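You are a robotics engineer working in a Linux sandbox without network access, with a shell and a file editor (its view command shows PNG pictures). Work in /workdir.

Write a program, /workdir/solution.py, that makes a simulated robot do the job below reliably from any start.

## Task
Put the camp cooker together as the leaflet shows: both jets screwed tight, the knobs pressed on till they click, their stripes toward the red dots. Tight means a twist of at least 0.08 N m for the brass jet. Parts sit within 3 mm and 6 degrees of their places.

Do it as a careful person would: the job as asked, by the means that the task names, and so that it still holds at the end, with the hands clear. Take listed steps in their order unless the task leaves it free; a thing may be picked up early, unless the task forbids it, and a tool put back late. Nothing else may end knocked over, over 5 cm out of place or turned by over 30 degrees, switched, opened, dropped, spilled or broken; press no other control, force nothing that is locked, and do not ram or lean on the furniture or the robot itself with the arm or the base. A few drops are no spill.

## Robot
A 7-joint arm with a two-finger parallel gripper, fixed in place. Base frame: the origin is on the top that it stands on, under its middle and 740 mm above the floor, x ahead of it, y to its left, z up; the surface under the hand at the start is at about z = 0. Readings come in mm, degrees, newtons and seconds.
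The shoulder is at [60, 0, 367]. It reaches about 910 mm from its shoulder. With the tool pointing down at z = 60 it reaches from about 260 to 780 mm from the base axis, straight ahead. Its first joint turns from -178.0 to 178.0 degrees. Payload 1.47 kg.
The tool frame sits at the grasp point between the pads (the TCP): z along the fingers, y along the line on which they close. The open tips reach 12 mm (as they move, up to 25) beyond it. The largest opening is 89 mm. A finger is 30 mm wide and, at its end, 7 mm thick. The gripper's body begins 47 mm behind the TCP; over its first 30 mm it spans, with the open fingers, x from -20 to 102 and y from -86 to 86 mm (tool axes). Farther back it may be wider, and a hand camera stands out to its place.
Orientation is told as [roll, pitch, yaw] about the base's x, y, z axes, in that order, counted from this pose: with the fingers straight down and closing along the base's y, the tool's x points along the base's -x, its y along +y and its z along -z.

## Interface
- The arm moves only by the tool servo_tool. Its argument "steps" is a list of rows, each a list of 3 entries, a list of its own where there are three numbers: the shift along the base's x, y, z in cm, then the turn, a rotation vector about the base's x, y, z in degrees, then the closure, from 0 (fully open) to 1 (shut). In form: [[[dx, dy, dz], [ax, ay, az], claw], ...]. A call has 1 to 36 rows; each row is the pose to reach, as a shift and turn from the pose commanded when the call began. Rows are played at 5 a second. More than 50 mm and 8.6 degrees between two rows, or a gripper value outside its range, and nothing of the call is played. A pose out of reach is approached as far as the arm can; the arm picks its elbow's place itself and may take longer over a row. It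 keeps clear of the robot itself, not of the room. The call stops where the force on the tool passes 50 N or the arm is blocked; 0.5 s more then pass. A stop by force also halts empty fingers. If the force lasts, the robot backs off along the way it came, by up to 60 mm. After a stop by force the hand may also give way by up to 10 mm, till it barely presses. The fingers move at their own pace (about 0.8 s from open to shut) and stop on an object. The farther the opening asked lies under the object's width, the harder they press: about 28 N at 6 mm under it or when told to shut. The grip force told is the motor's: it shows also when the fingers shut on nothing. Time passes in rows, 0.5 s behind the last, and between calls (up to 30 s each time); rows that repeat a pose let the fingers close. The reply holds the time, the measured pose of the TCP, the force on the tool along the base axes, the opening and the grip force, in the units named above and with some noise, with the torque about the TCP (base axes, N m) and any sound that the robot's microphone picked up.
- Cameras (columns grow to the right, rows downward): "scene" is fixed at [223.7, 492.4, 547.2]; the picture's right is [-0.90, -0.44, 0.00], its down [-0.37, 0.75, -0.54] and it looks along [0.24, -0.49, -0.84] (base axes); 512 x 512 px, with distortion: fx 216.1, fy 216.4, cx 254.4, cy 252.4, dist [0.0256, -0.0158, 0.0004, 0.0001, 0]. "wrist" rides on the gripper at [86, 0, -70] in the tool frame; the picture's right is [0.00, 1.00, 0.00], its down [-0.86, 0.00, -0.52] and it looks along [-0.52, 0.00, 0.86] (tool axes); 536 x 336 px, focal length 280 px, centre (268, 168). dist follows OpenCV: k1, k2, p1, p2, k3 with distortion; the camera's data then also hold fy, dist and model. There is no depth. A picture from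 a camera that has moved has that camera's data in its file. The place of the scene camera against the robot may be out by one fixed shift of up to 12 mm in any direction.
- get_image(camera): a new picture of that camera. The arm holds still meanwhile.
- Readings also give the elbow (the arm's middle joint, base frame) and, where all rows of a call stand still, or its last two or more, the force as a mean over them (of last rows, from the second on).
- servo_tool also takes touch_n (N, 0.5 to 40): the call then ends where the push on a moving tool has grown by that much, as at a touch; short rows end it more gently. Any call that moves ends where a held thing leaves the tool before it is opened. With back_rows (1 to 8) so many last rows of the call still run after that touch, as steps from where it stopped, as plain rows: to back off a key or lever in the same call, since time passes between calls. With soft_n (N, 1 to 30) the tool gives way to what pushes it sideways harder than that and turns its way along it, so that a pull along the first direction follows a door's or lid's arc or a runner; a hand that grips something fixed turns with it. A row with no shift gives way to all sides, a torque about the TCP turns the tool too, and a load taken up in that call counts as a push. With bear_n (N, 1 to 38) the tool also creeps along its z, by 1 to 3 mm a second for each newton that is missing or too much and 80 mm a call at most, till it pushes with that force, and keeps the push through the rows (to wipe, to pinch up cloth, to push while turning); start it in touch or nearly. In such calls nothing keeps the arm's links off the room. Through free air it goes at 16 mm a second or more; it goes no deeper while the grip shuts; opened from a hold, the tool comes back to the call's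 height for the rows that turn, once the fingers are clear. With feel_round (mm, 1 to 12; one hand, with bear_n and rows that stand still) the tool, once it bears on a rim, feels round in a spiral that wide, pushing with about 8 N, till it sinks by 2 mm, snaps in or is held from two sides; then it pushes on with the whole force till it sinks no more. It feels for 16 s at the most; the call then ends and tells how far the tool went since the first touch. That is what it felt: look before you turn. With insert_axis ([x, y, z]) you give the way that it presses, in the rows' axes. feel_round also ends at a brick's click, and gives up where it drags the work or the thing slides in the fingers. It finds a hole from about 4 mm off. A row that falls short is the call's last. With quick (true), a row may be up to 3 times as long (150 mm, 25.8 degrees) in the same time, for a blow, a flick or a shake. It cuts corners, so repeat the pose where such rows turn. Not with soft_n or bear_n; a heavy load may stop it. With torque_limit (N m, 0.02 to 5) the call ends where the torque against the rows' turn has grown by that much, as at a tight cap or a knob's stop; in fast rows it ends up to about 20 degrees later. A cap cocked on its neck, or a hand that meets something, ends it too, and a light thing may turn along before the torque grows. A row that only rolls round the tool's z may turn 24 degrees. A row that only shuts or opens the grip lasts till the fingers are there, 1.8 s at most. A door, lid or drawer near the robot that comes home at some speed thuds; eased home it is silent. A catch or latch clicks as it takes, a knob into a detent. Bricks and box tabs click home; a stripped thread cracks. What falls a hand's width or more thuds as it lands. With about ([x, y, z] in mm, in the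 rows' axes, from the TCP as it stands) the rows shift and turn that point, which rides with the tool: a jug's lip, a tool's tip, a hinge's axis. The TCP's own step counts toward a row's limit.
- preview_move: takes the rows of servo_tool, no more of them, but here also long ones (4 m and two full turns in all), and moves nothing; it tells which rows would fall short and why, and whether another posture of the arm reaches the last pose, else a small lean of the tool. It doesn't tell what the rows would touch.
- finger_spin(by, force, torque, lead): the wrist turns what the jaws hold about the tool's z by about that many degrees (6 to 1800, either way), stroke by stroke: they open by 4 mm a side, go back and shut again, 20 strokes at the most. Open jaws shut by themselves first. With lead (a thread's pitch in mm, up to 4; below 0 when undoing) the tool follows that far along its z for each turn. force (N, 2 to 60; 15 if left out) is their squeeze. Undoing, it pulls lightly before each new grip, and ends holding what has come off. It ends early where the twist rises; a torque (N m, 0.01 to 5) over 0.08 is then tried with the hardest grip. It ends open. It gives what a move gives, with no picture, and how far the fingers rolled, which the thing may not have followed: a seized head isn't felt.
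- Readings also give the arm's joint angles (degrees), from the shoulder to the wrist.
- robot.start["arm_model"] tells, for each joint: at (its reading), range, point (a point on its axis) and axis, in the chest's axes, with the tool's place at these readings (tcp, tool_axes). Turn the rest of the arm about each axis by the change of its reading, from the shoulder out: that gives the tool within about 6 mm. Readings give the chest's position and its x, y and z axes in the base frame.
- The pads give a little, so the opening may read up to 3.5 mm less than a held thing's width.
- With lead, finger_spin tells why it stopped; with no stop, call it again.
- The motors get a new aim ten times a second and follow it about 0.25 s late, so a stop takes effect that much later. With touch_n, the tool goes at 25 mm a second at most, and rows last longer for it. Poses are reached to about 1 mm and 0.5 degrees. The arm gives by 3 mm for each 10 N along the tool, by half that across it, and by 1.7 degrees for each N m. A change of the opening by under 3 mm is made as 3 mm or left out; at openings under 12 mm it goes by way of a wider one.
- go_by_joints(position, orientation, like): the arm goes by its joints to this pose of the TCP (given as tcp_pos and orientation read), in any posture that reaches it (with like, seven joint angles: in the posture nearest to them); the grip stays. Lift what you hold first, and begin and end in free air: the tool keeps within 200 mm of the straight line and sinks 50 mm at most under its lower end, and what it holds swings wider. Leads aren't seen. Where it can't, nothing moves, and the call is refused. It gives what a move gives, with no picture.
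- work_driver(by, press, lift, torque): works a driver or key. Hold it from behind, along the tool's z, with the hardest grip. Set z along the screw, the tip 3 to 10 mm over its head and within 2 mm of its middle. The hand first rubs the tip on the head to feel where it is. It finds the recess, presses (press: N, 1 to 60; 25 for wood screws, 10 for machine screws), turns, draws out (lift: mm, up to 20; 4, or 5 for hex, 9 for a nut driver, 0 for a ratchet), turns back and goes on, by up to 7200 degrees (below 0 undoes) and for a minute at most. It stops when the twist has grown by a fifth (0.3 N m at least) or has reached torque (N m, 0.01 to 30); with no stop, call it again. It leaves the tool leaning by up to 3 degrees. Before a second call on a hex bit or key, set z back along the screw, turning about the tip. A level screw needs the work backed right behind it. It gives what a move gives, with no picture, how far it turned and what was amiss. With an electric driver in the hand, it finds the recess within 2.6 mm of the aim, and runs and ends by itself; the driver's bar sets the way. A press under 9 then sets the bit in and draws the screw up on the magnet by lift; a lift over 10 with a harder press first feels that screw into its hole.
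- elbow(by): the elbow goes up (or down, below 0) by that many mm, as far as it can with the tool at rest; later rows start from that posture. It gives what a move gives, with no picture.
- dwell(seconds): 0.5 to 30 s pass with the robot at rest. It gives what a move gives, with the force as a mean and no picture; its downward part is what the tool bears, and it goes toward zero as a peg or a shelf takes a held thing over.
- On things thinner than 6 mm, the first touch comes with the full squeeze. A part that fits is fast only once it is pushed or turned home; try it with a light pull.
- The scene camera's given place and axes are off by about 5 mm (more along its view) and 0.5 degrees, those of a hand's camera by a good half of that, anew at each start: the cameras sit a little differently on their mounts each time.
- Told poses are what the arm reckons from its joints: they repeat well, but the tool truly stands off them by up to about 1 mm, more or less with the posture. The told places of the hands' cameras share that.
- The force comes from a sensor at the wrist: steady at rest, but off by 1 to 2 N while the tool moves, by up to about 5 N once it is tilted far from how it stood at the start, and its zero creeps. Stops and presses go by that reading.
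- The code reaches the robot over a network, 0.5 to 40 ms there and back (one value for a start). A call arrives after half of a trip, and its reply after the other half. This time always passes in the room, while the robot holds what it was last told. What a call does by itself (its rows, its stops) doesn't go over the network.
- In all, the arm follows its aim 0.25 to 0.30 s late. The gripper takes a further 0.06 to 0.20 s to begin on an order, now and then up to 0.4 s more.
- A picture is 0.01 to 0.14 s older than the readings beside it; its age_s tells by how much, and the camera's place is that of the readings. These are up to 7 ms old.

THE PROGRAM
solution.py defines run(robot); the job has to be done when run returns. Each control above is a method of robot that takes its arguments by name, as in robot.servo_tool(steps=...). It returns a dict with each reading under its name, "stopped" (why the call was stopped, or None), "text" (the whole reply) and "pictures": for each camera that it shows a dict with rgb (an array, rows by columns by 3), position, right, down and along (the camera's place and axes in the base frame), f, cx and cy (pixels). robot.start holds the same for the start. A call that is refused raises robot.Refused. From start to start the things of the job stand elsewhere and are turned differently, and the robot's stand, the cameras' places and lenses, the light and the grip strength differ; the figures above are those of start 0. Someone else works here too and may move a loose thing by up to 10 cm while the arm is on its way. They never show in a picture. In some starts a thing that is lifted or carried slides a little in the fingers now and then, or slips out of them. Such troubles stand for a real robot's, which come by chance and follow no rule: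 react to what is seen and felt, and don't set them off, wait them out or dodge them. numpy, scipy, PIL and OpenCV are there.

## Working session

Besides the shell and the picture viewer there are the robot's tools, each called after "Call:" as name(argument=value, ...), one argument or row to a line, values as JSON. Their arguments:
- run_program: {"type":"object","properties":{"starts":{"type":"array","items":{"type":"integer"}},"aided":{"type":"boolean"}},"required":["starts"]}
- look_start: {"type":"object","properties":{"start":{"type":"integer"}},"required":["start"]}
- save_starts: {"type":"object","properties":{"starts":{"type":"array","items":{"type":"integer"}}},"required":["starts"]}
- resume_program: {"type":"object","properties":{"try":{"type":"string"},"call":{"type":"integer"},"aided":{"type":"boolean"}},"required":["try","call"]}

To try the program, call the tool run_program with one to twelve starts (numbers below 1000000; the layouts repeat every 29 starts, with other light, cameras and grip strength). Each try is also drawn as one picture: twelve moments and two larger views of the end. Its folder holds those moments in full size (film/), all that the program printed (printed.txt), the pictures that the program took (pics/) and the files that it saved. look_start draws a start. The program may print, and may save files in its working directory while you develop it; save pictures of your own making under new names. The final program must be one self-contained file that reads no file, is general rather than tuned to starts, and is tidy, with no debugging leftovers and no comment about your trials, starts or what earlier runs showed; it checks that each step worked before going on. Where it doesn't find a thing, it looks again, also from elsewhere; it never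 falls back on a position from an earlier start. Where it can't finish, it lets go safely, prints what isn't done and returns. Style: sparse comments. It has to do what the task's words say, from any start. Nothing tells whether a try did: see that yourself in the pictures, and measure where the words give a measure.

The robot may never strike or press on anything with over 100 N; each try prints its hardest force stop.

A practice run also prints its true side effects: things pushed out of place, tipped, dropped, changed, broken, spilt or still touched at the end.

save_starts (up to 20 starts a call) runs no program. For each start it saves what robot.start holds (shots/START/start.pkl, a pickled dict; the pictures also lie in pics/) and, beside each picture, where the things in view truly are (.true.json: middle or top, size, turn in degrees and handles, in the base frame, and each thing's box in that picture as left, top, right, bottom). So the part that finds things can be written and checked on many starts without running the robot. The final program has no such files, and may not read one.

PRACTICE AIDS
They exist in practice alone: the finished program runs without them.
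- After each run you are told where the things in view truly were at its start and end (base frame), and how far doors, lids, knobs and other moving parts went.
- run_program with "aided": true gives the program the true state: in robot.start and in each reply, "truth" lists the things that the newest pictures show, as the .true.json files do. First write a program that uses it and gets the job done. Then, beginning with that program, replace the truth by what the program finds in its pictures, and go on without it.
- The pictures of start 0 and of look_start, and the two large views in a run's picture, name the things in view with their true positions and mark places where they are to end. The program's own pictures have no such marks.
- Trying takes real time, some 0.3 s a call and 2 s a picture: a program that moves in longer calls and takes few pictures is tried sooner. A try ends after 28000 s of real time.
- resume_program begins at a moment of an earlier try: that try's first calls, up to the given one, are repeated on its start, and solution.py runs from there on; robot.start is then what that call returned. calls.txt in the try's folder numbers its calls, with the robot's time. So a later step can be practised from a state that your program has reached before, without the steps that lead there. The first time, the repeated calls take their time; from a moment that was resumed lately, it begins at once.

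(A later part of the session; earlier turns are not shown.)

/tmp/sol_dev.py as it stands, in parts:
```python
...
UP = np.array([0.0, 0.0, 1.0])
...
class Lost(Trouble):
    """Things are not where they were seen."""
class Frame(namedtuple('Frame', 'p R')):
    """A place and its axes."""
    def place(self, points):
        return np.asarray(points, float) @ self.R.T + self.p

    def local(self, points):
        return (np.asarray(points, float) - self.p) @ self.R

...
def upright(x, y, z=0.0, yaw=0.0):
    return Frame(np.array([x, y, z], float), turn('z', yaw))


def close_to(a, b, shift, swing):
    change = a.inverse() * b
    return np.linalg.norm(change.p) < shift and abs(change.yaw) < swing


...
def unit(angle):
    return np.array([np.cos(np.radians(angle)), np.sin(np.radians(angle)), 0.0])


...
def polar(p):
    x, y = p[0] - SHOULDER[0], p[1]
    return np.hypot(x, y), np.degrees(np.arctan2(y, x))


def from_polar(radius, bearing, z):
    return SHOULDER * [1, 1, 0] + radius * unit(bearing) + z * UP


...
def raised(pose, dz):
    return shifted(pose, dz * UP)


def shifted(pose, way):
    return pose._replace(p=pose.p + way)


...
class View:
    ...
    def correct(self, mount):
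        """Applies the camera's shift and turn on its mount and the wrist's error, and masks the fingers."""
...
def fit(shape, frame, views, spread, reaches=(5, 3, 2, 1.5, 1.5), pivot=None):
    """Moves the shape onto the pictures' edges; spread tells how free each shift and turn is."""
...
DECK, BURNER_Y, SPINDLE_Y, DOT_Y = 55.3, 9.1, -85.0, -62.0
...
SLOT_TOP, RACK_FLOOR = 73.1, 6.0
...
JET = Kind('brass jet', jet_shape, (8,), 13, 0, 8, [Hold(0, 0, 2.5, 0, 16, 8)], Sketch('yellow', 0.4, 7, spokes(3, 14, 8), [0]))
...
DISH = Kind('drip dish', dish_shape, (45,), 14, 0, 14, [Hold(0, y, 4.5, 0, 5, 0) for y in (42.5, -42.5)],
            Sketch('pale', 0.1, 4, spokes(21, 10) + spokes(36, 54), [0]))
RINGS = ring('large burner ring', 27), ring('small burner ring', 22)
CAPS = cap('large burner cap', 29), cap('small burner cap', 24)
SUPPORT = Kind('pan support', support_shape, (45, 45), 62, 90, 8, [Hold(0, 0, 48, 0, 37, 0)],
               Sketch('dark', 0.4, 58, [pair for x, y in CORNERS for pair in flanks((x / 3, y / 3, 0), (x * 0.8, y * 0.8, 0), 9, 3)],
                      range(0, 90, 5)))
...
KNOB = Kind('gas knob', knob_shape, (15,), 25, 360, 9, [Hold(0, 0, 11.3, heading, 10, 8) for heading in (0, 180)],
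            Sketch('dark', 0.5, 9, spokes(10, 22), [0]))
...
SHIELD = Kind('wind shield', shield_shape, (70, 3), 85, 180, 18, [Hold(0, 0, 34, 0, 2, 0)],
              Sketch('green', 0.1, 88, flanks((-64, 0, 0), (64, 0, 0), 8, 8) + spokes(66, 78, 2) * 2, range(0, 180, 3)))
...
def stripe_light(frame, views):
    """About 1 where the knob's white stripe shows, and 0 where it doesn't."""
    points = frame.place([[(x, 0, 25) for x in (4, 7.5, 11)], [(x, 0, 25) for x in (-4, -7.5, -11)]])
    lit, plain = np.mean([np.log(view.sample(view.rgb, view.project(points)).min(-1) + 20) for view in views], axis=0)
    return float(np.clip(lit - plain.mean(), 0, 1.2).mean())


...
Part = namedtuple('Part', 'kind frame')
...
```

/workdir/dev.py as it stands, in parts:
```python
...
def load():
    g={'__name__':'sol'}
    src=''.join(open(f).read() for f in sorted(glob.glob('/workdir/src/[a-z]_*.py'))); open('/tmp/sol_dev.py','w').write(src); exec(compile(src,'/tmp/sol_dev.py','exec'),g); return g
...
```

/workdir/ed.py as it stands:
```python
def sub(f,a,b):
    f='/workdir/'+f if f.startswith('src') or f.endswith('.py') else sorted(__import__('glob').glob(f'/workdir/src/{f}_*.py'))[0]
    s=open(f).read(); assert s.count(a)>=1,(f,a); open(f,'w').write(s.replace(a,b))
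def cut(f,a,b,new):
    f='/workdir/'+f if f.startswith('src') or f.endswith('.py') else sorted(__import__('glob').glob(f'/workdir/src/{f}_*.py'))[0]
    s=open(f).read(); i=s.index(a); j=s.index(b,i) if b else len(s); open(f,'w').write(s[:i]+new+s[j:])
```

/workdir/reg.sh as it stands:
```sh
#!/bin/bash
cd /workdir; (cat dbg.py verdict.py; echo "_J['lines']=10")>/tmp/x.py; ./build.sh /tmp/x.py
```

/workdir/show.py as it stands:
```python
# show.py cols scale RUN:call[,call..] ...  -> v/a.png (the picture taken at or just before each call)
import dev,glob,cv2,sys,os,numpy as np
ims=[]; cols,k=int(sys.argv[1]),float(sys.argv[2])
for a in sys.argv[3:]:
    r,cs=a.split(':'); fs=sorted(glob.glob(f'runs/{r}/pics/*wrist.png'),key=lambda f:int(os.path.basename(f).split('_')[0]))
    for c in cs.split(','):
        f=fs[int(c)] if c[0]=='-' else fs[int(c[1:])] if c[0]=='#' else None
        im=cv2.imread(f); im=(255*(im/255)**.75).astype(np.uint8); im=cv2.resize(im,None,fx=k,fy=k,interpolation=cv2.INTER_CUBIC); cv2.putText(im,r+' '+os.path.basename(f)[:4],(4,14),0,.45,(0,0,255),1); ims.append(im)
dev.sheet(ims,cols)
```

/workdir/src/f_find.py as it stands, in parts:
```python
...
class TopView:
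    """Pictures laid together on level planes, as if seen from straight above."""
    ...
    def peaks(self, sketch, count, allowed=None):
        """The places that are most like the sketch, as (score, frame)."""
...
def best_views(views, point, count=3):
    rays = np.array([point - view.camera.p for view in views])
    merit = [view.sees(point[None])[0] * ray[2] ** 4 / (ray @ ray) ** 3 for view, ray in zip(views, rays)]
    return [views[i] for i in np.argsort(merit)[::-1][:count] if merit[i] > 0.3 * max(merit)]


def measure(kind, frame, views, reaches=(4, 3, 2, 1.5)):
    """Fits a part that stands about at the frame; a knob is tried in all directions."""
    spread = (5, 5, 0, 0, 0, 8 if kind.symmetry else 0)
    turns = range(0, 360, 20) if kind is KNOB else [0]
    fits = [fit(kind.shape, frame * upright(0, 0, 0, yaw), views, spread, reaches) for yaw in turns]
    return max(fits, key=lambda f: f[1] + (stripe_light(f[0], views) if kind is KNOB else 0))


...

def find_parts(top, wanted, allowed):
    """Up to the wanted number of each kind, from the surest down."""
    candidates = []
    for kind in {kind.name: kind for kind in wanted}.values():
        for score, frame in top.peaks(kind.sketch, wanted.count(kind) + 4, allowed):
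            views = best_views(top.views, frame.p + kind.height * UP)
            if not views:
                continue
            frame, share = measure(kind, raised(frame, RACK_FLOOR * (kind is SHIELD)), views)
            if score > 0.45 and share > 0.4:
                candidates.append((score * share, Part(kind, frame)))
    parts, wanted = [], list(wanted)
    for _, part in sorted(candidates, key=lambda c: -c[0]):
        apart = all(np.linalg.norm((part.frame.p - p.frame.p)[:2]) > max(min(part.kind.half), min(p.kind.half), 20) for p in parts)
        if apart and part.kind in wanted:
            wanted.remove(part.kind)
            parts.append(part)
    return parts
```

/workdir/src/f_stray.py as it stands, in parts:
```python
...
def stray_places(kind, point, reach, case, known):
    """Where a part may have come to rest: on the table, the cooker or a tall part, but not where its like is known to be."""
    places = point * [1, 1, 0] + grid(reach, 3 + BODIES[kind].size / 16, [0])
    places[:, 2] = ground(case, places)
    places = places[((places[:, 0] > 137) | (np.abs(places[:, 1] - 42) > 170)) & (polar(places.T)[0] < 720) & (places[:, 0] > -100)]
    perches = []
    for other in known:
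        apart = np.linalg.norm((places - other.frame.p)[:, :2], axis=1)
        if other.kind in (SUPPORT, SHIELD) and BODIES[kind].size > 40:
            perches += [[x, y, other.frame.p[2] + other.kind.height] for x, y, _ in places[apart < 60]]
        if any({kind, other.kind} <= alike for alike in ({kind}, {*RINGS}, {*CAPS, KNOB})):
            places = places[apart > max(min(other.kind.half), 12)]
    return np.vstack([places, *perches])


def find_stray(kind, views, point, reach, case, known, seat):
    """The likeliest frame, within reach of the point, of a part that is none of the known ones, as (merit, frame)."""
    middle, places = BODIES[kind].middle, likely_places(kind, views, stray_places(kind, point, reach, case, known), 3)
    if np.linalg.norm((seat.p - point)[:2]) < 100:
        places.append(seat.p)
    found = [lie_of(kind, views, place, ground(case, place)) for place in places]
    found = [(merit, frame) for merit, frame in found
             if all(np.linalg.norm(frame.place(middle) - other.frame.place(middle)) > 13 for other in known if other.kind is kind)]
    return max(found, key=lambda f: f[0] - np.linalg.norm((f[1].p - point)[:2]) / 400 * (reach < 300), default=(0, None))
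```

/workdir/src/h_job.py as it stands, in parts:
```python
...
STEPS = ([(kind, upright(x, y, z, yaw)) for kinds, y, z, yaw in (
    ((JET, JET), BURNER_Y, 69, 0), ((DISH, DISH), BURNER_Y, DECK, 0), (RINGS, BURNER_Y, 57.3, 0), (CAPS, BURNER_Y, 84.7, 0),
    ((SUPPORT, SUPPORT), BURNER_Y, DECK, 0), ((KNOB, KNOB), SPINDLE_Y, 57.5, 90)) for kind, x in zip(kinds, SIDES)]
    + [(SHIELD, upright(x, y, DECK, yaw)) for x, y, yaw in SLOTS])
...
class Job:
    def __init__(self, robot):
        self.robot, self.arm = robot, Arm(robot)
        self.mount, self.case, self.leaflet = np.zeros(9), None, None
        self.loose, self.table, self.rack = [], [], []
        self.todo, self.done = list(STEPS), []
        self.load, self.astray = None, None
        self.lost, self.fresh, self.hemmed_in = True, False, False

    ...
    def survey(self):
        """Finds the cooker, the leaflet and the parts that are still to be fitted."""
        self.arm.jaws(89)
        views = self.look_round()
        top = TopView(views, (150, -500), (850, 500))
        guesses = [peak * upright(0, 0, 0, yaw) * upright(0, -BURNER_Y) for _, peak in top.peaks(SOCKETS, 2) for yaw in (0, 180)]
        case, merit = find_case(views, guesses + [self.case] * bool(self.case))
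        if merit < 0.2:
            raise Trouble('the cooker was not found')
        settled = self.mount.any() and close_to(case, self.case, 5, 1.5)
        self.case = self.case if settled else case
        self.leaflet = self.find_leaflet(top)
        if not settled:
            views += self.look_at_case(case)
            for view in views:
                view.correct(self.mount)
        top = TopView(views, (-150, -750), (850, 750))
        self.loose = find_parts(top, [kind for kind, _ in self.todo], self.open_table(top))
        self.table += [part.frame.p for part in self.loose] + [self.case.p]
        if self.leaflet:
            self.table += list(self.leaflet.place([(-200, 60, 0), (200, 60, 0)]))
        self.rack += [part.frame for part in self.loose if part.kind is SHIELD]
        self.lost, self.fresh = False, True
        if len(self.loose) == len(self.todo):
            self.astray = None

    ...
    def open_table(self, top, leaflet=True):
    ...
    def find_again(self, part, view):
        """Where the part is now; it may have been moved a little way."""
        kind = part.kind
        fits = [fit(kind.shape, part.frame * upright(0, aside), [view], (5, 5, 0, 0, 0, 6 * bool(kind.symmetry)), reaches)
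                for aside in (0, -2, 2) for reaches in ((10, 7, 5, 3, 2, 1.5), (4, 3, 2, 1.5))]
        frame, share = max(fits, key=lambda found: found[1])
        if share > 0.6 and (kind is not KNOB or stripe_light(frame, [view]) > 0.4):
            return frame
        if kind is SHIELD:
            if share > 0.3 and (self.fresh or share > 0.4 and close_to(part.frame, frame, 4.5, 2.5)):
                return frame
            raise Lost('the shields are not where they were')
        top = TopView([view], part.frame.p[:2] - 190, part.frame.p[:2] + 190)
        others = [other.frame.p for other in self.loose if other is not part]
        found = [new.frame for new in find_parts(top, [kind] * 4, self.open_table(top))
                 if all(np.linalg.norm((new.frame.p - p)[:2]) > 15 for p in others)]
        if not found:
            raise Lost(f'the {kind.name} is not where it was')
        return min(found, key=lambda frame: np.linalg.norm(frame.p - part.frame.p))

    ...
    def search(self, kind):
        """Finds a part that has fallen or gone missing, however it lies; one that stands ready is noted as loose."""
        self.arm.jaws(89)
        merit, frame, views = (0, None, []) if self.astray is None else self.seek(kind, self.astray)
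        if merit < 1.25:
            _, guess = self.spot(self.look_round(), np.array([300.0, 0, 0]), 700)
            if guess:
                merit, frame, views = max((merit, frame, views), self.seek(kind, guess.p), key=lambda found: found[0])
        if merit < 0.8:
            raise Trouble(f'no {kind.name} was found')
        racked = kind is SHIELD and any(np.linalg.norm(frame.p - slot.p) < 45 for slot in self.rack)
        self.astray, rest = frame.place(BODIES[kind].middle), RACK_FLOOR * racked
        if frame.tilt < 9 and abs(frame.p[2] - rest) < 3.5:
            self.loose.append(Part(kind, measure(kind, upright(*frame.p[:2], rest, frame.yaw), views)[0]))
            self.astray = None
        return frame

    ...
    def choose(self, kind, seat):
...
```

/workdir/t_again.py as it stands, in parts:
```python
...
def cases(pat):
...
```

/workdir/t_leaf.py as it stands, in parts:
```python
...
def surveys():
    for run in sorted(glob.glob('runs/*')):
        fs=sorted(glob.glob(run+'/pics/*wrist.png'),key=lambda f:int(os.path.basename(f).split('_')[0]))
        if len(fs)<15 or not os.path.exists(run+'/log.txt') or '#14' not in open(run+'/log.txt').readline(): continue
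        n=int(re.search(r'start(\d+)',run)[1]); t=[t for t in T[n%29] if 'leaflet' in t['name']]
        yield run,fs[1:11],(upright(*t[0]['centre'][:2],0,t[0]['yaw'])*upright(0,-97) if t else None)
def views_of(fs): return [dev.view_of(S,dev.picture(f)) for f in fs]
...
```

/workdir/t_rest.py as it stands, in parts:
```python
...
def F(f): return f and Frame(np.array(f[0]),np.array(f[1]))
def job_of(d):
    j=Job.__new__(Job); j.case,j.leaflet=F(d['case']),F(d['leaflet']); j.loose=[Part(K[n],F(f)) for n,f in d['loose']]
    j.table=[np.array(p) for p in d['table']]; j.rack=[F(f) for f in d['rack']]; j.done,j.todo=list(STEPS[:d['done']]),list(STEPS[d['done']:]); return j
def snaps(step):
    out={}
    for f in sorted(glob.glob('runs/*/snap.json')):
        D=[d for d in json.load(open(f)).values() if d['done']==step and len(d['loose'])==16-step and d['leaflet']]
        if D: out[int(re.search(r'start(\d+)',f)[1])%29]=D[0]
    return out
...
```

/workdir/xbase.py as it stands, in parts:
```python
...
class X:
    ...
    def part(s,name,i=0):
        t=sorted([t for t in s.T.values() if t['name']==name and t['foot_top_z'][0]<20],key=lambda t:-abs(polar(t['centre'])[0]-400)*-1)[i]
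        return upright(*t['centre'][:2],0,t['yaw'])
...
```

Call:
run_program(
  starts=[97,98,99,100],
  aided=true,
)

```text
start 97: the program ran to its end; ended at 1487 s after 679 calls; force stops 0; side effects: none; picture: runs/074_start97/film.png
truly, at the start (base frame, mm): cooker case middle [335.0, -26.0, 39.0], turned -102.0 degrees; drip dish middle [181.0, 431.0, 7.0], turned -44.0 degrees; large burner ring middle [479.0, -547.0, 17.0], turned -86.0 degrees; large burner cap middle [237.0, -459.0, 8.0], turned 170.0 degrees; pan support middle [177.0, 283.0, 31.0], turned -32.0 degrees; drip dish middle [436.0, -311.0, 7.0], turned -92.0 degrees; small burner ring middle [340.0, -357.0, 17.0], turned -75.0 degrees; small burner cap middle [271.0, -315.0, 8.0], turned -91.0 degrees; pan support middle [151.0, -337.0, 31.0], turned 84.0 degrees; wind shield middle [362.0, 260.0, 49.0], turned -88.0 degrees; wind shield middle [404.0, 262.0, 49.0], turned -88.0 degrees; wind shield middle [446.0, 263.0, 49.0], turned -88.0 degrees; wind shield middle [488.0, 265.0, 49.0], turned -88.0 degrees; gas knob middle [267.0, -550.0, 13.0], turned 84.0 degrees; gas knob middle [536.0, -337.0, 13.0], turned 13.0 degrees; shield rack middle [423.0, 263.0, 13.0], turned -88.0 degrees
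truly, at the end (base frame, mm): cooker case middle [335.0, -26.0, 39.0], turned -102.0 degrees; drip dish middle [364.0, 57.0, 62.0], turned -115.0 degrees; large burner ring middle [519.0, -628.0, 17.0], turned -80.0 degrees; large burner cap middle [388.0, -489.0, 29.0], turned -146.0 degrees; pan support middle [177.0, 283.0, 31.0], turned -32.0 degrees; drip dish middle [332.0, -99.0, 62.0], turned -73.0 degrees; small burner ring middle [340.0, -357.0, 17.0], turned -75.0 degrees; small burner cap middle [271.0, -315.0, 8.0], turned -91.0 degrees; pan support middle [151.0, -337.0, 31.0], turned 84.0 degrees; wind shield middle [362.0, 260.0, 49.0], turned -88.0 degrees; wind shield middle [404.0, 262.0, 49.0], turned -88.0 degrees; wind shield middle [446.0, 263.0, 49.0], turned -88.0 degrees; wind shield middle [488.0, 265.0, 49.0], turned -88.0 degrees; gas knob middle [267.0, -550.0, 13.0], turned 84.0 degrees; gas knob middle [536.0, -337.0, 13.0], turned 13.0 degrees
[56 #14 72s] SURVEY 16 of 16 [339.1 -19.5   0. ] -102.0 [ 3.7 -0.5 -2.2 -0.  -0.1 -0.1  0.1 -0.   0.1] [564. -
[157 #29 466s] TROUBLE the large burner ring was not gripped
[182 #37 517s] SEEK large burner ring 0.43 [ 349.6 -368.9   29.6] tilt 88 [(array([ 519., -628.,   17.]), 0)]
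[231 #51 604s] SEEK large burner ring 0.67 [355.5  62.6  80.4] tilt 31 [(array([ 519., -628.,   17.]), 0)]
[231 #51 604s] TROUBLE no large burner ring was found
[258 #59 662s] SEEK large burner ring 0.51 [ 325.6 -341.1   29.7] tilt 86 [(array([ 519., -628.,   17.]), 0)]
[307 #73 752s] SEEK large burner ring 0.68 [370.9  52.9  90.9] tilt 80 [(array([ 519., -628.,   17.]), 0)]
[307 #73 752s] TROUBLE no large burner ring was found
[338 #81 812s] SEEK large burner ring 0.91 [ 237.  -458.4   19.8] tilt 168 [(array([ 519., -628.,   17.]), 0)]
[387 #95 902s] SEEK large burner ring 0.76 [355.6  59.6  80.9] tilt 32 [(array([ 519., -628.,   17.]), 0)]
[387 #95 902s] REGRIP cost 37 [ 241.2 -463.3   29.3] tw 19 35 -> -50.0 0
[433 #103 996s] SEEK large burner ring 0.58 [ 413.6 -523.7   17.8] tilt 161 [(array([ 519., -628.,   17.]), 0)
[482 #117 1090s] SEEK large burner ring 0.68 [353.9  48.1  79.5] tilt 170 [(array([ 519., -628.,   17.]), 0)]
[482 #117 1090s] TROUBLE no large burner ring was found
[513 #125 1151s] SEEK large burner ring 0.93 [ 414.3 -523.3   20.5] tilt 175 [(array([ 519., -628.,   17.]), 0
[562 #139 1242s] SEEK large burner ring 0.76 [357.9  57.7 104.8] tilt 84 [(array([ 519., -628.,   17.]), 0)]
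[562 #139 1242s] REGRIP cost 38 [ 413.9 -521.9   29.3] tw 146 35 -> -50.0 0
[611 #147 1347s] SEEK large burner ring 0.97 [ 421.8 -557.3   20.5] tilt 169 [(array([ 519., -628.,   17.]), 0
[660 #161 1435s] SEEK large burner ring 0.69 [356.7  56.2 105. ] tilt 83 [(array([ 519., -628.,   17.]), 0)]
[660 #161 1435s] REGRIP cost 34 [ 423.9 -551.3   29. ] tw 126 35 -> -50.0 0
END 1487.3 todo []

start 98: the program ran to its end; ended at 983 s after 496 calls; force stops 0; side effects: none; picture: runs/074_start98/film.png
truly, at the start (base frame, mm): cooker case middle [298.0, 158.0, 39.0], turned -89.0 degrees; drip dish middle [132.0, 657.0, 7.0], turned 61.0 degrees; large burner ring middle [61.0, -251.0, 17.0], turned 175.0 degrees; large burner cap middle [176.0, -350.0, 8.0], turned 95.0 degrees; pan support middle [175.0, 496.0, 31.0], turned 124.0 degrees; drip dish middle [291.0, -162.0, 7.0], turned -63.0 degrees; small burner ring middle [561.0, -155.0, 17.0], turned 88.0 degrees; small burner cap middle [175.0, -200.0, 8.0], turned -39.0 degrees; pan support middle [436.0, -340.0, 31.0], turned 57.0 degrees; wind shield middle [291.0, 426.0, 49.0], turned -87.0 degrees; wind shield middle [333.0, 428.0, 49.0], turned -87.0 degrees; wind shield middle [375.0, 430.0, 49.0], turned -87.0 degrees; wind shield middle [417.0, 432.0, 49.0], turned -87.0 degrees; brass jet middle [476.0, -128.0, 7.0], turned 133.0 degrees; gas knob middle [479.0, 116.0, 13.0], turned -47.0 degrees; brass jet middle [443.0, 16.0, 7.0], turned 93.0 degrees
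truly, at the end (base frame, mm): cooker case middle [298.0, 158.0, 39.0], turned -89.0 degrees; drip dish middle [308.0, 246.0, 62.0], turned -8.0 degrees; large burner cap middle [309.0, 246.0, 93.0], turned -155.0 degrees; pan support middle [309.0, 246.0, 86.0], turned 91.0 degrees; drip dish middle [310.0, 85.0, 62.0], turned -12.0 degrees; small burner ring middle [310.0, 86.0, 74.0], turned 79.0 degrees; small burner cap middle [310.0, 86.0, 93.0], turned 41.0 degrees; pan support middle [456.0, 111.0, 31.0], turned 91.0 degrees; wind shield middle [291.0, 426.0, 49.0], turned -87.0 degrees; wind shield middle [333.0, 428.0, 49.0], turned -87.0 degrees; wind shield middle [375.0, 430.0, 49.0], turned -87.0 degrees; wind shield middle [417.0, 432.0, 49.0], turned -87.0 degrees; gas knob middle [479.0, 116.0, 13.0], turned -47.0 degrees; gas knob middle [393.0, -121.0, 13.0], turned -45.0 degrees
[52 #14 72s] SURVEY 16 of 16 [301.1 165.    0. ] -89.0 [-1.2  1.  -0.1 -0.   0.3  0.   0.1  0.   0.1] [530. 13
[261 #46 626s] TROUBLE drill drop pan support 0.59 at [459.1  87.5  85.7]
[279 #50 655s] SEEK pan support 1.28 [456.4 110.7  31.4] tilt 0 [(array([456., 111.,  31.]), 0)]
[281 #51 662s] TROUBLE the pan support is not where it was
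[314 #61 700s] SURVEY 7 of 8 [300.7 164.8   0.3] -89.0 [-1.2  1.  -0.1 -0.   0.3  0.   0.1  0.   0.1] [528. 13
[378 #79 806s] SEEK pan support 1.34 [456.4 110.9  31.4] tilt 0 [(array([456., 111.,  31.]), 0)]
[380 #80 814s] TROUBLE the pan support is not where it was
[413 #90 847s] SURVEY 7 of 7 [300.7 165.4   0.2] -89.1 [-1.2  1.  -0.1 -0.   0.3  0.   0.1  0.   0.1] [528. 13
[426 #91 877s] TROUBLE the pan support is not where it was
[459 #101 915s] SURVEY 7 of 7 [300.7 165.4   0.2] -89.1 [-1.2  1.  -0.1 -0.   0.3  0.   0.1  0.   0.1] [528. 1
[461 #102 932s] TROUBLE the pan support is not where it was
[494 #112 969s] SURVEY 7 of 7 [300.7 165.4   0.2] -89.1 [-1.2  1.  -0.1 -0.   0.3  0.   0.1  0.   0.1] [528. 1
END 983.3 todo []

start 99: the program ran to its end; ended at 1355 s after 671 calls; force stops 0; side effects: none; picture: runs/074_start99/film.png
truly, at the start (base frame, mm): cooker case middle [275.0, 126.0, 39.0], turned -90.0 degrees; drip dish middle [141.0, 554.0, 7.0], turned 111.0 degrees; large burner ring middle [378.0, -264.0, 17.0], turned -92.0 degrees; large burner cap middle [203.0, -400.0, 8.0], turned -163.0 degrees; pan support middle [123.0, 392.0, 31.0], turned -116.0 degrees; drip dish middle [391.0, -133.0, 7.0], turned -84.0 degrees; small burner ring middle [293.0, -187.0, 17.0], turned -135.0 degrees; small burner cap middle [211.0, -210.0, 8.0], turned -83.0 degrees; pan support middle [515.0, -340.0, 31.0], turned 149.0 degrees; wind shield middle [302.0, 429.0, 49.0], turned -79.0 degrees; wind shield middle [343.0, 437.0, 49.0], turned -79.0 degrees; wind shield middle [384.0, 445.0, 49.0], turned -79.0 degrees; wind shield middle [425.0, 453.0, 49.0], turned -79.0 degrees; brass jet middle [59.0, -216.0, 7.0], turned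 -23.0 degrees; gas knob middle [433.0, 126.0, 13.0], turned 71.0 degrees; brass jet middle [163.0, -268.0, 7.0], turned 0.0 degrees
truly, at the end (base frame, mm): cooker case middle [274.0, 126.0, 39.0], turned -90.0 degrees; drip dish middle [287.0, 53.0, 62.0], turned 31.0 degrees; large burner ring middle [285.0, 213.0, 74.0], turned -12.0 degrees; large burner cap middle [285.0, 212.0, 93.0], turned -53.0 degrees; pan support middle [286.0, 213.0, 86.0], turned -180.0 degrees; drip dish middle [286.0, 213.0, 62.0], turned -45.0 degrees; small burner ring middle [286.0, 52.0, 74.0], turned -85.0 degrees; small burner cap middle [287.0, 51.0, 93.0], turned -20.0 degrees; pan support middle [287.0, 53.0, 86.0], turned -180.0 degrees; wind shield middle [302.0, 429.0, 49.0], turned -79.0 degrees; wind shield middle [343.0, 437.0, 49.0], turned -79.0 degrees; wind shield middle [384.0, 445.0, 49.0], turned -79.0 degrees; wind shield middle [425.0, 453.0, 49.0], turned -79.0 degrees; gas knob middle [191.0, 212.0, 70.0], turned -90.0 degrees; gas knob middle [192.0, 52.0, 70.0], turned -90.0 degrees
[55 #14 68s] SURVEY 16 of 16 [277.8 133.    0. ] -89.7 [ 2.   0.9  0.9 -0.1  0.1 -0.   0.  -0.2 -0. ] [498. 12
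[103 #18 262s] TROUBLE the brass jet was not gripped
[148 #26 329s] SEEK brass jet 1.88 [ 103.3 -286.     6.5] tilt 2 [(array([ 103., -285.,    7.]), 0)]
[275 #47 633s] TROUBLE stopped in row 5: the held thing left the tool; the commanded pose is now the measured 
[289 #51 658s] SEEK large burner cap 2.00 [ 202.5 -400.7    7.8] tilt 1 [(array([ 202., -400.,    8.]), 0)]
[351 #61 758s] TROUBLE drill drop pan support 0.56 at [442.5  43.3  85.1]
[384 #69 813s] SEEK pan support 1.49 [440.6  -4.6  30.5] tilt 0 [(array([440.,  -5.,  31.]), 0)]
[425 #75 874s] TROUBLE drill drop pan support 0.76 at [286.5  52.4 111.2]
[446 #79 905s] SEEK pan support 1.50 [319.4  55.4 100.3] tilt 15 [(array([319.,  55., 101.]), 15)]
[446 #79 905s] REGRIP cost 7 [323.7  61.4 140.6] tw 6 5 -> -6.07615041508369 0
[481 #83 972s] SEEK pan support 1.73 [ 415.9 -166.    30.9] tilt 0 [(array([ 415., -166.,   31.]), 0)]
[517 #89 1032s] TROUBLE drill drop gas knob 0.74 at [140.5 285.9  67.1]
[551 #97 1100s] SEEK gas knob 1.93 [139.4 331.1  12.6] tilt 1 [(array([140., 331.,  13.]), 0)]
[570 #100 1133s] GAS KNOB [459.6 -30.6] cost 29 lean -15 detour r403 b-4 t22 r390 b-40 t-89
[586 #102 1166s] TROUBLE drill drop gas knob 0.75 at [ 365.8 -223.2   37.9]
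[619 #110 1233s] SEEK gas knob 1.62 [ 400.3 -266.1    9.7] tilt 127 [(array([191., 212.,  70.]), 0)]
[619 #110 1233s] REGRIP cost 23 [ 399.9 -272.4   30.1] tw -54 30 -> -50.0 -1
[644 #114 1300s] SEEK gas knob 1.51 [ 402.2 -288.3   12.4] tilt 4 [(array([191., 212.,  70.]), 0)]
END 1354.5 todo []

start 100: the program ran to its end; ended at 1725 s after 922 calls; force stops 0; side effects: none; picture: runs/074_start100/film.png
truly, at the start (base frame, mm): cooker case middle [362.0, 174.0, 39.0], turned -88.0 degrees; drip dish middle [440.0, 645.0, 7.0], turned -94.0 degrees; large burner ring middle [324.0, -206.0, 17.0], turned 3.0 degrees; large burner cap middle [136.0, -348.0, 8.0], turned 175.0 degrees; pan support middle [120.0, 331.0, 31.0], turned -53.0 degrees; drip dish middle [434.0, -105.0, 7.0], turned -90.0 degrees; small burner ring middle [151.0, -168.0, 17.0], turned 166.0 degrees; small burner cap middle [426.0, -335.0, 8.0], turned -9.0 degrees; pan support middle [466.0, -228.0, 31.0], turned -102.0 degrees; wind shield middle [283.0, 486.0, 49.0], turned -108.0 degrees; wind shield middle [323.0, 473.0, 49.0], turned -108.0 degrees; wind shield middle [363.0, 460.0, 49.0], turned -108.0 degrees; wind shield middle [403.0, 447.0, 49.0], turned -108.0 degrees; gas knob middle [554.0, -88.0, 13.0], turned -108.0 degrees; gas knob middle [281.0, -89.0, 13.0], turned -13.0 degrees; shield rack middle [342.0, 467.0, 13.0], turned -108.0 degrees
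truly, at the end (base frame, mm): cooker case middle [362.0, 175.0, 39.0], turned -89.0 degrees; drip dish middle [376.0, 102.0, 62.0], turned -113.0 degrees; large burner cap middle [372.0, 262.0, 93.0], turned -64.0 degrees; pan support middle [120.0, 331.0, 31.0], turned -53.0 degrees; drip dish middle [371.0, 262.0, 62.0], turned -49.0 degrees; small burner ring middle [376.0, 102.0, 74.0], turned -113.0 degrees; small burner cap middle [376.0, 102.0, 93.0], turned 52.0 degrees; pan support middle [557.0, 95.0, 54.0], turned -81.0 degrees; wind shield middle [283.0, 486.0, 49.0], turned -108.0 degrees; wind shield middle [323.0, 473.0, 49.0], turned -108.0 degrees; wind shield middle [363.0, 460.0, 49.0], turned -108.0 degrees; wind shield middle [403.0, 447.0, 49.0], turned -108.0 degrees; gas knob middle [554.0, -88.0, 13.0], turned -108.0 degrees; gas knob middle [281.0, -89.0, 13.0], turned -13.0 degrees
[49 #14 65s] SURVEY 16 of 16 [364.2 181.1   0. ] -88.6 [ 2.4 -1.1  2.1 -0.4  0.  -0.1 -0.1 -0.   0. ] [542. 22
[158 #30 454s] TROUBLE stopped in row 6: the held thing left the tool; the commanded pose is now the measured 
[195 #38 514s] SEEK large burner ring 2.08 [ 248.9 -254.9   16.7] tilt 179 [(array([ 249., -256.,   17.]), 180
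[195 #38 514s] REGRIP cost 37 [ 248.6 -255.5   27.8] tw -56 35 -> -50.0 0
[229 #42 590s] SEEK large burner ring 1.72 [ 283.6 -280.    24. ] tilt 67 [(array([ 284., -281.,   25.]), 67)]
[229 #42 590s] REGRIP cost 2 [ 287.  -294.    41.8] tw -23 25 -> -42.44824580628119 0
[260 #46 656s] SEEK large burner ring 2.05 [ 306.9 -315.8   17.3] tilt 0 [(array([ 307., -317.,   17.]), 0)]
[269 #48 675s] TROUBLE stopped in row 10: the held thing left the tool; the commanded pose is now the measured
[306 #56 733s] SEEK large burner ring 2.07 [ 341.  -262.5   17.4] tilt 1 [(array([ 342., -263.,   17.]), 0)]
[418 #74 910s] TROUBLE drill drop pan support 0.62 at [447.6 141.8 111.8]
[444 #82 958s] SEEK pan support 0.33 [586.5 103.3  37.8] tilt 2 [(array([557.,  95.,  54.]), 120)]
[500 #100 1046s] SEEK pan support 0.33 [585.3 139.9  33.1] tilt 6 [(array([557.,  95.,  54.]), 120)]
[500 #100 1046s] TROUBLE no pan support was found
[523 #108 1090s] SEEK pan support 0.20 [529.7  90.8  31.5] tilt 2 [(array([557.,  95.,  54.]), 120)]
[580 #122 1171s] SEEK pan support 0.30 [ 199.9 -600.9   37. ] tilt 2 [(array([557.,  95.,  54.]), 120)]
[580 #122 1171s] TROUBLE no pan support was found
[605 #130 1224s] SEEK pan support 0.34 [515.   89.4  31.5] tilt 4 [(array([557.,  95.,  54.]), 120)]
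[662 #144 1306s] SEEK pan support 0.28 [ 167.  -601.1   34.3] tilt 1 [(array([557.,  95.,  54.]), 120)]
[662 #144 1306s] TROUBLE no pan support was found
[691 #152 1361s] SEEK pan support 0.32 [626.7 150.9  32.4] tilt 2 [(array([557.,  95.,  54.]), 120)]
[741 #166 1431s] SEEK pan support 0.41 [ 55.  280.2  30.9] tilt 0 [(array([120., 331.,  31.]), 0)]
[741 #166 1431s] TROUBLE no pan support was found
END 1725.4 todo []
```

```bash
cd /workdir; python3 show.py 3 1.0 "074_start97:#30,#31,#32" "074_start98:#51" "074_start100:#80,#81"
```

```text
(no output)
```

View /workdir/v/a.png

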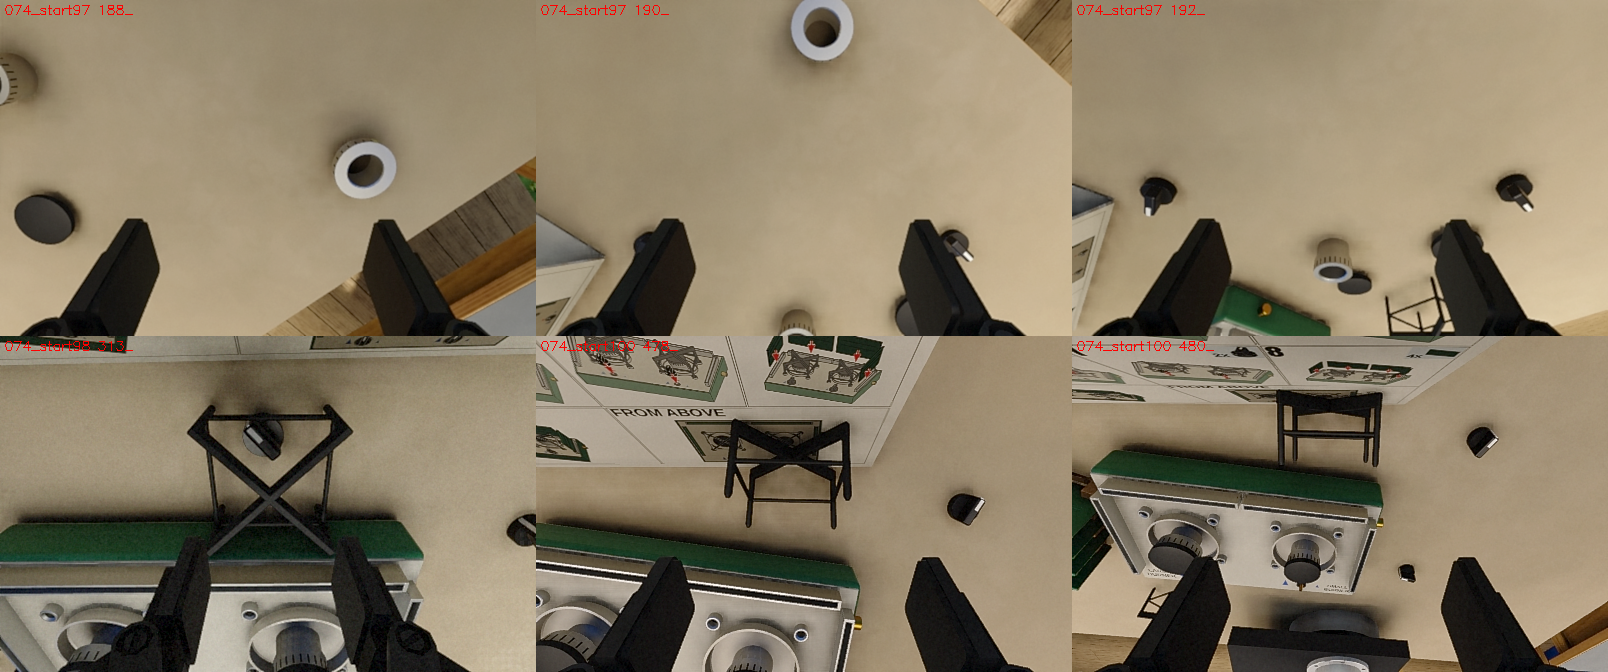

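```bash
cd /workdir && ./py <<'E'
from ed import *
sub('src/f_stray.py',"(polar(places.T)[0] < 720) & (places[:, 0] > -100)]","(polar(places.T)[0] < 850) & (places[:, 0] > -150)]")
sub('src/f_stray.py',"""    found = [(merit, frame) for merit, frame in found
             if all(np.linalg.norm(frame.place(middle) - other.frame.place(middle)) > 13 for other in known if other.kind is kind)]
""","""    for other in known:
        if other.kind is kind:
            found = [(merit, frame) for merit, frame in found if np.linalg.norm(frame.place(middle) - other.frame.place(middle)) > 13]
        elif other.frame.p[2] < DECK / 2:
            found = [(merit, frame) for merit, frame in found if merit > 1.25 or np.linalg.norm((frame.place(middle) - other.frame.p)[:2]) > 18]
""")
sub('h',"np.array([300.0, 0, 0]), 700)","np.array([300.0, 0, 0]), 800)")
sub('h',"(-150, -750), (850, 750)","(-150, -800), (850, 800)")
sub('h',"""        if share > 0.6 and (kind is not KNOB or stripe_light(frame, [view]) > 0.4):
            return frame
        if kind is SHIELD:
            if share > 0.3 and (self.fresh or share > 0.4 and close_to(part.frame, frame, 4.5, 2.5)):
                return frame
""","""        unmoved = close_to(part.frame, frame, 4.5 if kind is SHIELD else 3, 2.5)
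        if share > (0.35 if unmoved else 0.6) and (kind is not KNOB or stripe_light(frame, [view]) > 0.4):
            return frame
        if kind is SHIELD:
            if share > 0.3 and self.fresh:
                return frame
""")
E
cat > t_again2.py <<'E'
from t_again import *
from collections import defaultdict
D=defaultdict(list); N=defaultdict(list)
def best(kind,fr,v):
    return max([fit(kind.shape,fr*upright(0,a),[v],(5,5,0,0,0,6*bool(kind.symmetry)),r) for a in (0,-2,2) for r in ((10,7,5,3,2,1.5),(4,3,2,1.5))],key=lambda f:f[1])
rng=np.random.default_rng(0)
for run,k,kind,fr,v,t in cases('runs/07[14]*'):
    f,s=best(kind,fr,v); D[kind.name].append(s)
    if s<.5: print(run,k,kind.name,'%.2f'%s,fr.local(f.p),round(f.yaw-fr.yaw,1),t[:30])
    for _ in range(2):
        g=shifted(fr,rng.uniform(10,45)*unit(rng.uniform(0,360))); f,s=best(kind,g,v)
        if close_to(g,f,4.5 if kind is SHIELD else 3,2.5): N[kind.name].append(s)
for k in D: print(k,np.sort(D[k])[:5],'false',np.sort(N[k])[-4:])
E
python3 t_again2.py; ./py <<'E'
from t_rest import *
d=snaps(4)[10]; j=job_of(d)
for step in (0,2,4,6,8,10):
    kind,seat=STEPS[step]; out=[]
    for r,b in ((730,-54),(780,-54),(820,-54),(780,70),(850,80)):
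        j.loose=[p for p in job_of(d).loose if p.kind is not kind]+[Part(kind,upright(*from_polar(r,b,0),20))]
        p=j.choose(kind,j.case*seat); out.append('%d:%.0f/%d%s'%(r,p.cost,p.lean,'d'*(abs(p.seat.p[2])<1)))
    print(kind.name,*out)
E
```

```text
074_start98 91 pan support 0.16 [ 2.19 -1.71  0.  ] -1.5 TROUBLE the pan support is not
074_start98 102 pan support 0.17 [ 1.99 -0.89  0.  ] -1.5 TROUBLE the pan support is not
brass jet [0.97 0.97 0.97 1.   1.  ] false [0.19 0.22 0.34 0.41]
drip dish [0.91 0.91 0.91 0.92 0.92] false [0.13 0.15 0.15 0.3 ]
large burner ring [0.83 0.89 0.92 0.92 0.95] false [0.17 0.18 0.18 0.2 ]
small burner ring [0.86 0.91 0.92 0.97 0.99] false [0.14 0.14 0.2  0.2 ]
large burner cap [0.92 1.   1.   1.   1.  ] false [0.02 0.04 0.04 0.04]
small burner cap [1. 1. 1. 1. 1.] false [0.04 0.06 0.06 0.06]
pan support [0.16 0.17 0.52 0.55 0.62] false [0.2  0.21 0.24 0.29]
gas knob [0.76 0.79 0.8  0.81 0.81] false [0.11 0.12 0.13 0.13]
wind shield [0.5  0.51 0.51 0.52 0.55] false [0.41 0.48 0.56 0.97]Traceback (most recent call last):
  File "/workdir/_tmp.py", line 7, in <module>
    p=j.choose(kind,j.case*seat); out.append('%d:%.0f/%d%s'%(r,p.cost,p.lean,'d'*(abs(p.seat.p[2])<1)))
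                                                                             ~~~^^~~~~~~~~~~~~~~~~~~~
TypeError: can't multiply sequence by non-int of type 'numpy.bool'
```

```bash
cd /workdir && ./py <<'E'
from ed import *
sub('h',"(0.35 if unmoved else 0.6)","(0.42 if unmoved else 0.6)")
E
grep -E "SUPPORT|SURVEY|SEEK|TROUBLE" runs/074_start98/log.txt | cut -c1-120; ./py <<'E'
from t_rest import *
d=snaps(4)[10]; j=job_of(d)
for step in (0,2,4,6,8,10):
    kind,seat=STEPS[step]; out=[]
    for r,b in ((730,-54),(780,-54),(820,-54),(780,70),(850,80)):
        j.loose=[p for p in job_of(d).loose if p.kind is not kind]+[Part(kind,upright(*from_polar(r,b,0),20))]
        p=j.choose(kind,j.case*seat); out.append('%d:%.0f/%d%s'%(r,p.cost,p.lean,'d'*int(abs(p.seat.p[2])<1)))
    print(kind.name,*out)
E
python3 show.py 2 1.0 "074_start98:#83,#91"
```

```text
[52 #14 72s] SURVEY 16 of 16 [301.1 165.    0. ] -89.0 [-1.2  1.  -0.1 -0.   0.3  0.   0.1  0.   0.1] [530. 130.   0.]
[246 #44 601s] PAN SUPPORT [ 435.3 -340.3] cost 0 lean 0  r506 b-42 t9 r348 b44 t-43
[261 #46 626s] TROUBLE drill drop pan support 0.59 at [459.1  87.5  85.7]
[279 #50 655s] SEEK pan support 1.28 [456.4 110.7  31.4] tilt 0 [(array([456., 111.,  31.]), 0)]
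[279 #50 655s] PAN SUPPORT [456.4 110.8] cost 0 lean 0  r411 b15 t-14 r348 b44 t-43
[281 #51 662s] TROUBLE the pan support is not where it was
[314 #61 700s] SURVEY 7 of 8 [300.7 164.8   0.3] -89.0 [-1.2  1.  -0.1 -0.   0.3  0.   0.1  0.   0.1] [528. 130.   0.]
[314 #61 700s] PAN SUPPORT [176.1 495.9] cost 0 lean 0  r509 b76 t-42 r348 b44 t-43
[378 #79 806s] SEEK pan support 1.34 [456.4 110.9  31.4] tilt 0 [(array([456., 111.,  31.]), 0)]
[378 #79 806s] PAN SUPPORT [456.4 110.9] cost 0 lean 0  r411 b15 t-15 r265 b18 t-17
[380 #80 814s] TROUBLE the pan support is not where it was
[413 #90 847s] SURVEY 7 of 7 [300.7 165.4   0.2] -89.1 [-1.2  1.  -0.1 -0.   0.3  0.   0.1  0.   0.1] [528. 130.   0.]
[413 #90 847s] PAN SUPPORT [ 181.2 -593.2] cost 0 lean 0  r605 b-78 t33 r265 b18 t-17
[426 #91 877s] TROUBLE the pan support is not where it was
[459 #101 915s] SURVEY 7 of 7 [300.7 165.4   0.2] -89.1 [-1.2  1.  -0.1 -0.   0.3  0.   0.1  0.   0.1] [528. 130.   0.]
[459 #101 915s] PAN SUPPORT [ 181.5 -593. ] cost 0 lean 0  r605 b-78 t33 r265 b18 t-17
[461 #102 932s] TROUBLE the pan support is not where it was
[494 #112 969s] SURVEY 7 of 7 [300.7 165.4   0.2] -89.1 [-1.2  1.  -0.1 -0.   0.3  0.   0.1  0.   0.1] [528. 130.   0.]
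brass jet 730:14/-12d 780:22/-24d 820:48/-30d 780:21/-24d 850:inf/0
drip dish 730:inf/0 780:inf/0 820:inf/0 780:inf/0 850:inf/0
large burner ring 730:4/-9 780:11/-21 820:31/-30 780:11/-21 850:inf/0
large burner cap 730:5/-12 780:13/-24 820:40/-30 780:13/-24 850:inf/0
pan support 730:4/-9 780:10/-21 820:28/-30 780:17/-27 850:inf/0
gas knob 730:12/-12d 780:21/-27d 820:inf/0 780:21/-27d 850:inf/0
```

View /workdir/v/a.png

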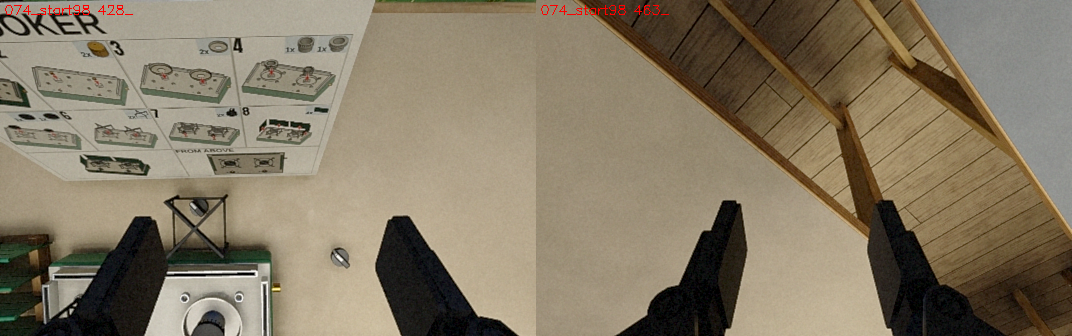

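```bash
cd /workdir && ./py <<'E'
from ed import *
sub('h',"self.loose, self.table, self.rack = [], [], []","self.loose, self.table, self.rack, self.ruled_out = [], [], [], []")
sub('h',"""        if not found:
            raise Lost(f'the {kind.name} is not where it was')""","""        if not found:
            self.ruled_out.append(part)
            raise Lost(f'the {kind.name} is not where it was')""")
sub('h',"[kind for kind, _ in self.todo], self.open_table(top))","[kind for kind, _ in self.todo], self.open_table(top), self.ruled_out)")
sub('h',"find_parts(top, [kind] * 4, self.open_table(top))","find_parts(top, [kind] * 4, self.open_table(top), self.ruled_out)")
sub('src/f_find.py',"def find_parts(top, wanted, allowed):","def find_parts(top, wanted, allowed, ruled_out):")
sub('src/f_find.py',"            if not views:\n","            if not views or any(no.kind is kind and np.linalg.norm(no.frame.p - frame.p) < 15 for no in ruled_out):\n")
E
./py <<'E'
from t_rest import *
d=snaps(2)[10]; j=job_of(d)
for step in (2,):
    kind,seat=STEPS[step]; out=[]
    for r,b in ((730,-54),(780,-54),(820,-54),(780,70),(850,80)):
        j.loose=[p for p in job_of(d).loose if p.kind is not kind]+[Part(kind,upright(*from_polar(r,b,0),20))]
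        p=j.choose(kind,j.case*seat); out.append('%d:%.0f/%d%s'%(r,p.cost,p.lean,'d'*int(abs(p.seat.p[2])<1)))
    print(kind.name,*out)
E
cat > t_surv.py <<'E'
from t_leaf import *
from collections import defaultdict
from multiprocessing import Pool
def one(a):
    run,fs=a; d=list(json.load(open(run+'/snap.json')).values())[0]
    fs=sorted(glob.glob(run+'/pics/*wrist.png'),key=lambda f:int(os.path.basename(f).split('_')[0]))[1:15]
    vs=views_of(fs); [v.correct(np.array(d['mount'])) for v in vs]
    j=Job.__new__(Job); F=lambda f:Frame(np.array(f[0]),np.array(f[1])); j.case,j.leaflet=F(d['case']),F(d['leaflet'])
    top=TopView(vs,(-150,-800),(850,800)); al=j.open_table(top); out=[]
    for kind in (JET,DISH,*RINGS,*CAPS,SUPPORT,KNOB,SHIELD):
        for score,frame in top.peaks(kind.sketch,8 if kind is SHIELD else 6,al):
            views=best_views(vs,frame.p+kind.height*UP)
            if not views: continue
            frame,share=measure(kind,raised(frame,RACK_FLOOR*(kind is SHIELD)),views)
            near=[n for n,f in d['loose'] if np.linalg.norm(np.array(f[0][:2])-frame.p[:2])<20]
            if kind.name in near: out.append((kind.name,1,score,share,run[5:],frame.p))
            elif not near and score>.45 and share>.4: out.append((kind.name,0,score,share,run[5:],frame.p))
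    return out
R=sum(Pool(4).map(one,[(r,fs) for r,fs,_ in surveys()]),[])
for k in sorted({r[0] for r in R}):
    t=sorted([r for r in R if r[0]==k and r[1]],key=lambda r:r[2]*r[3]); f=sorted([r for r in R if r[0]==k and not r[1]],key=lambda r:-r[2]*r[3])
    print(k,len(t),'true',['%.2f*%.2f'%r[2:4] for r in t[:3]],len(f),'false',['%.2f*%.2f %s %d,%d'%(*r[2:5],*r[5][:2]) for r in f[:3]])
E
nproc; time python3 t_surv.py
```

```text
drip dish 730:7/-9 780:12/-18 820:26/-30 780:12/-18 850:inf/0
2
brass jet 56 true ['1.00*0.68', '1.00*0.72', '1.00*0.73'] 65 false ['0.84*0.66 070_start72 825,208', '0.83*0.66 073_start94 62,-573', '0.78*0.69 071_start92 80,-655']
drip dish 56 true ['1.00*0.75', '1.00*0.76', '1.00*0.76'] 0 false []
gas knob 58 true ['0.95*0.53', '1.00*0.70', '1.00*0.78'] 4 false ['0.94*0.46 070_start67 64,-615', '0.88*0.45 070_start70 -40,-726', '0.85*0.43 072_start87 82,-615']
large burner cap 29 true ['0.97*0.74', '0.99*0.91', '0.92*0.98'] 7 false ['0.56*0.52 070_start67 773,400', '0.49*0.50 070_start69 104,-578', '0.48*0.48 068_start62 105,-576']
large burner ring 29 true ['0.45*0.22', '0.94*0.68', '1.00*0.74'] 1 false ['0.46*0.44 071_start88 767,-329']
pan support 58 true ['0.93*0.52', '0.94*0.76', '0.95*0.77'] 5 false ['0.74*0.43 074_start100 179,-592', '0.73*0.41 074_start98 181,-593', '0.70*0.41 070_start69 179,-592']
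small burner cap 29 true ['0.99*0.76', '1.00*0.91', '1.00*0.95'] 1 false ['0.74*0.46 072_start87 412,426']
small burner ring 29 true ['0.94*0.75', '0.85*0.86', '0.90*0.91'] 0 false []
wind shield 122 true ['0.66*0.26', '0.67*0.33', '0.70*0.32'] 7 false ['0.77*0.47 070_start72 418,276', '0.82*0.43 070_start68 444,286', '0.72*0.47 068_start63 459,299']
real	4m12.815s
user	8m3.008s
sys	0m7.595s
```

```bash
cd /workdir && ./py <<'E'
from ed import *
sub('src/f_find.py',"candidates.append((score * share,","candidates.append((score ** 2 * share,")
cut('src/f_find.py',"        apart = all(","            wanted.remove","        if part.kind in wanted and not any(overlap(other, part) for other in parts):\n")
sub('src/f_find.py',"def find_parts(","""def overlap(a, b):
    along, across, _ = np.abs(a.frame.local(b.frame.p))
    return np.hypot(max(along - 70 * (a.kind is b.kind is SHIELD), 0), across) < max(min(a.kind.half), min(b.kind.half), 20)


def find_parts(""")
sub('src/f_find.py',"any(no.kind is kind and np.linalg.norm(no.frame.p - frame.p) < 15 for no in ruled_out)","any(other.kind is kind and overlap(other, Part(kind, frame)) for other in ruled_out)")
sub('h',"""        if merit < 0.8:
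            raise Lost(f'the {part.kind.name} is not where it was')""","""        if merit < 0.8:
            self.ruled_out.append(part)
            raise Lost(f'the {part.kind.name} is not where it was')""")
E
./reg.sh
```

```text
(no output)
```

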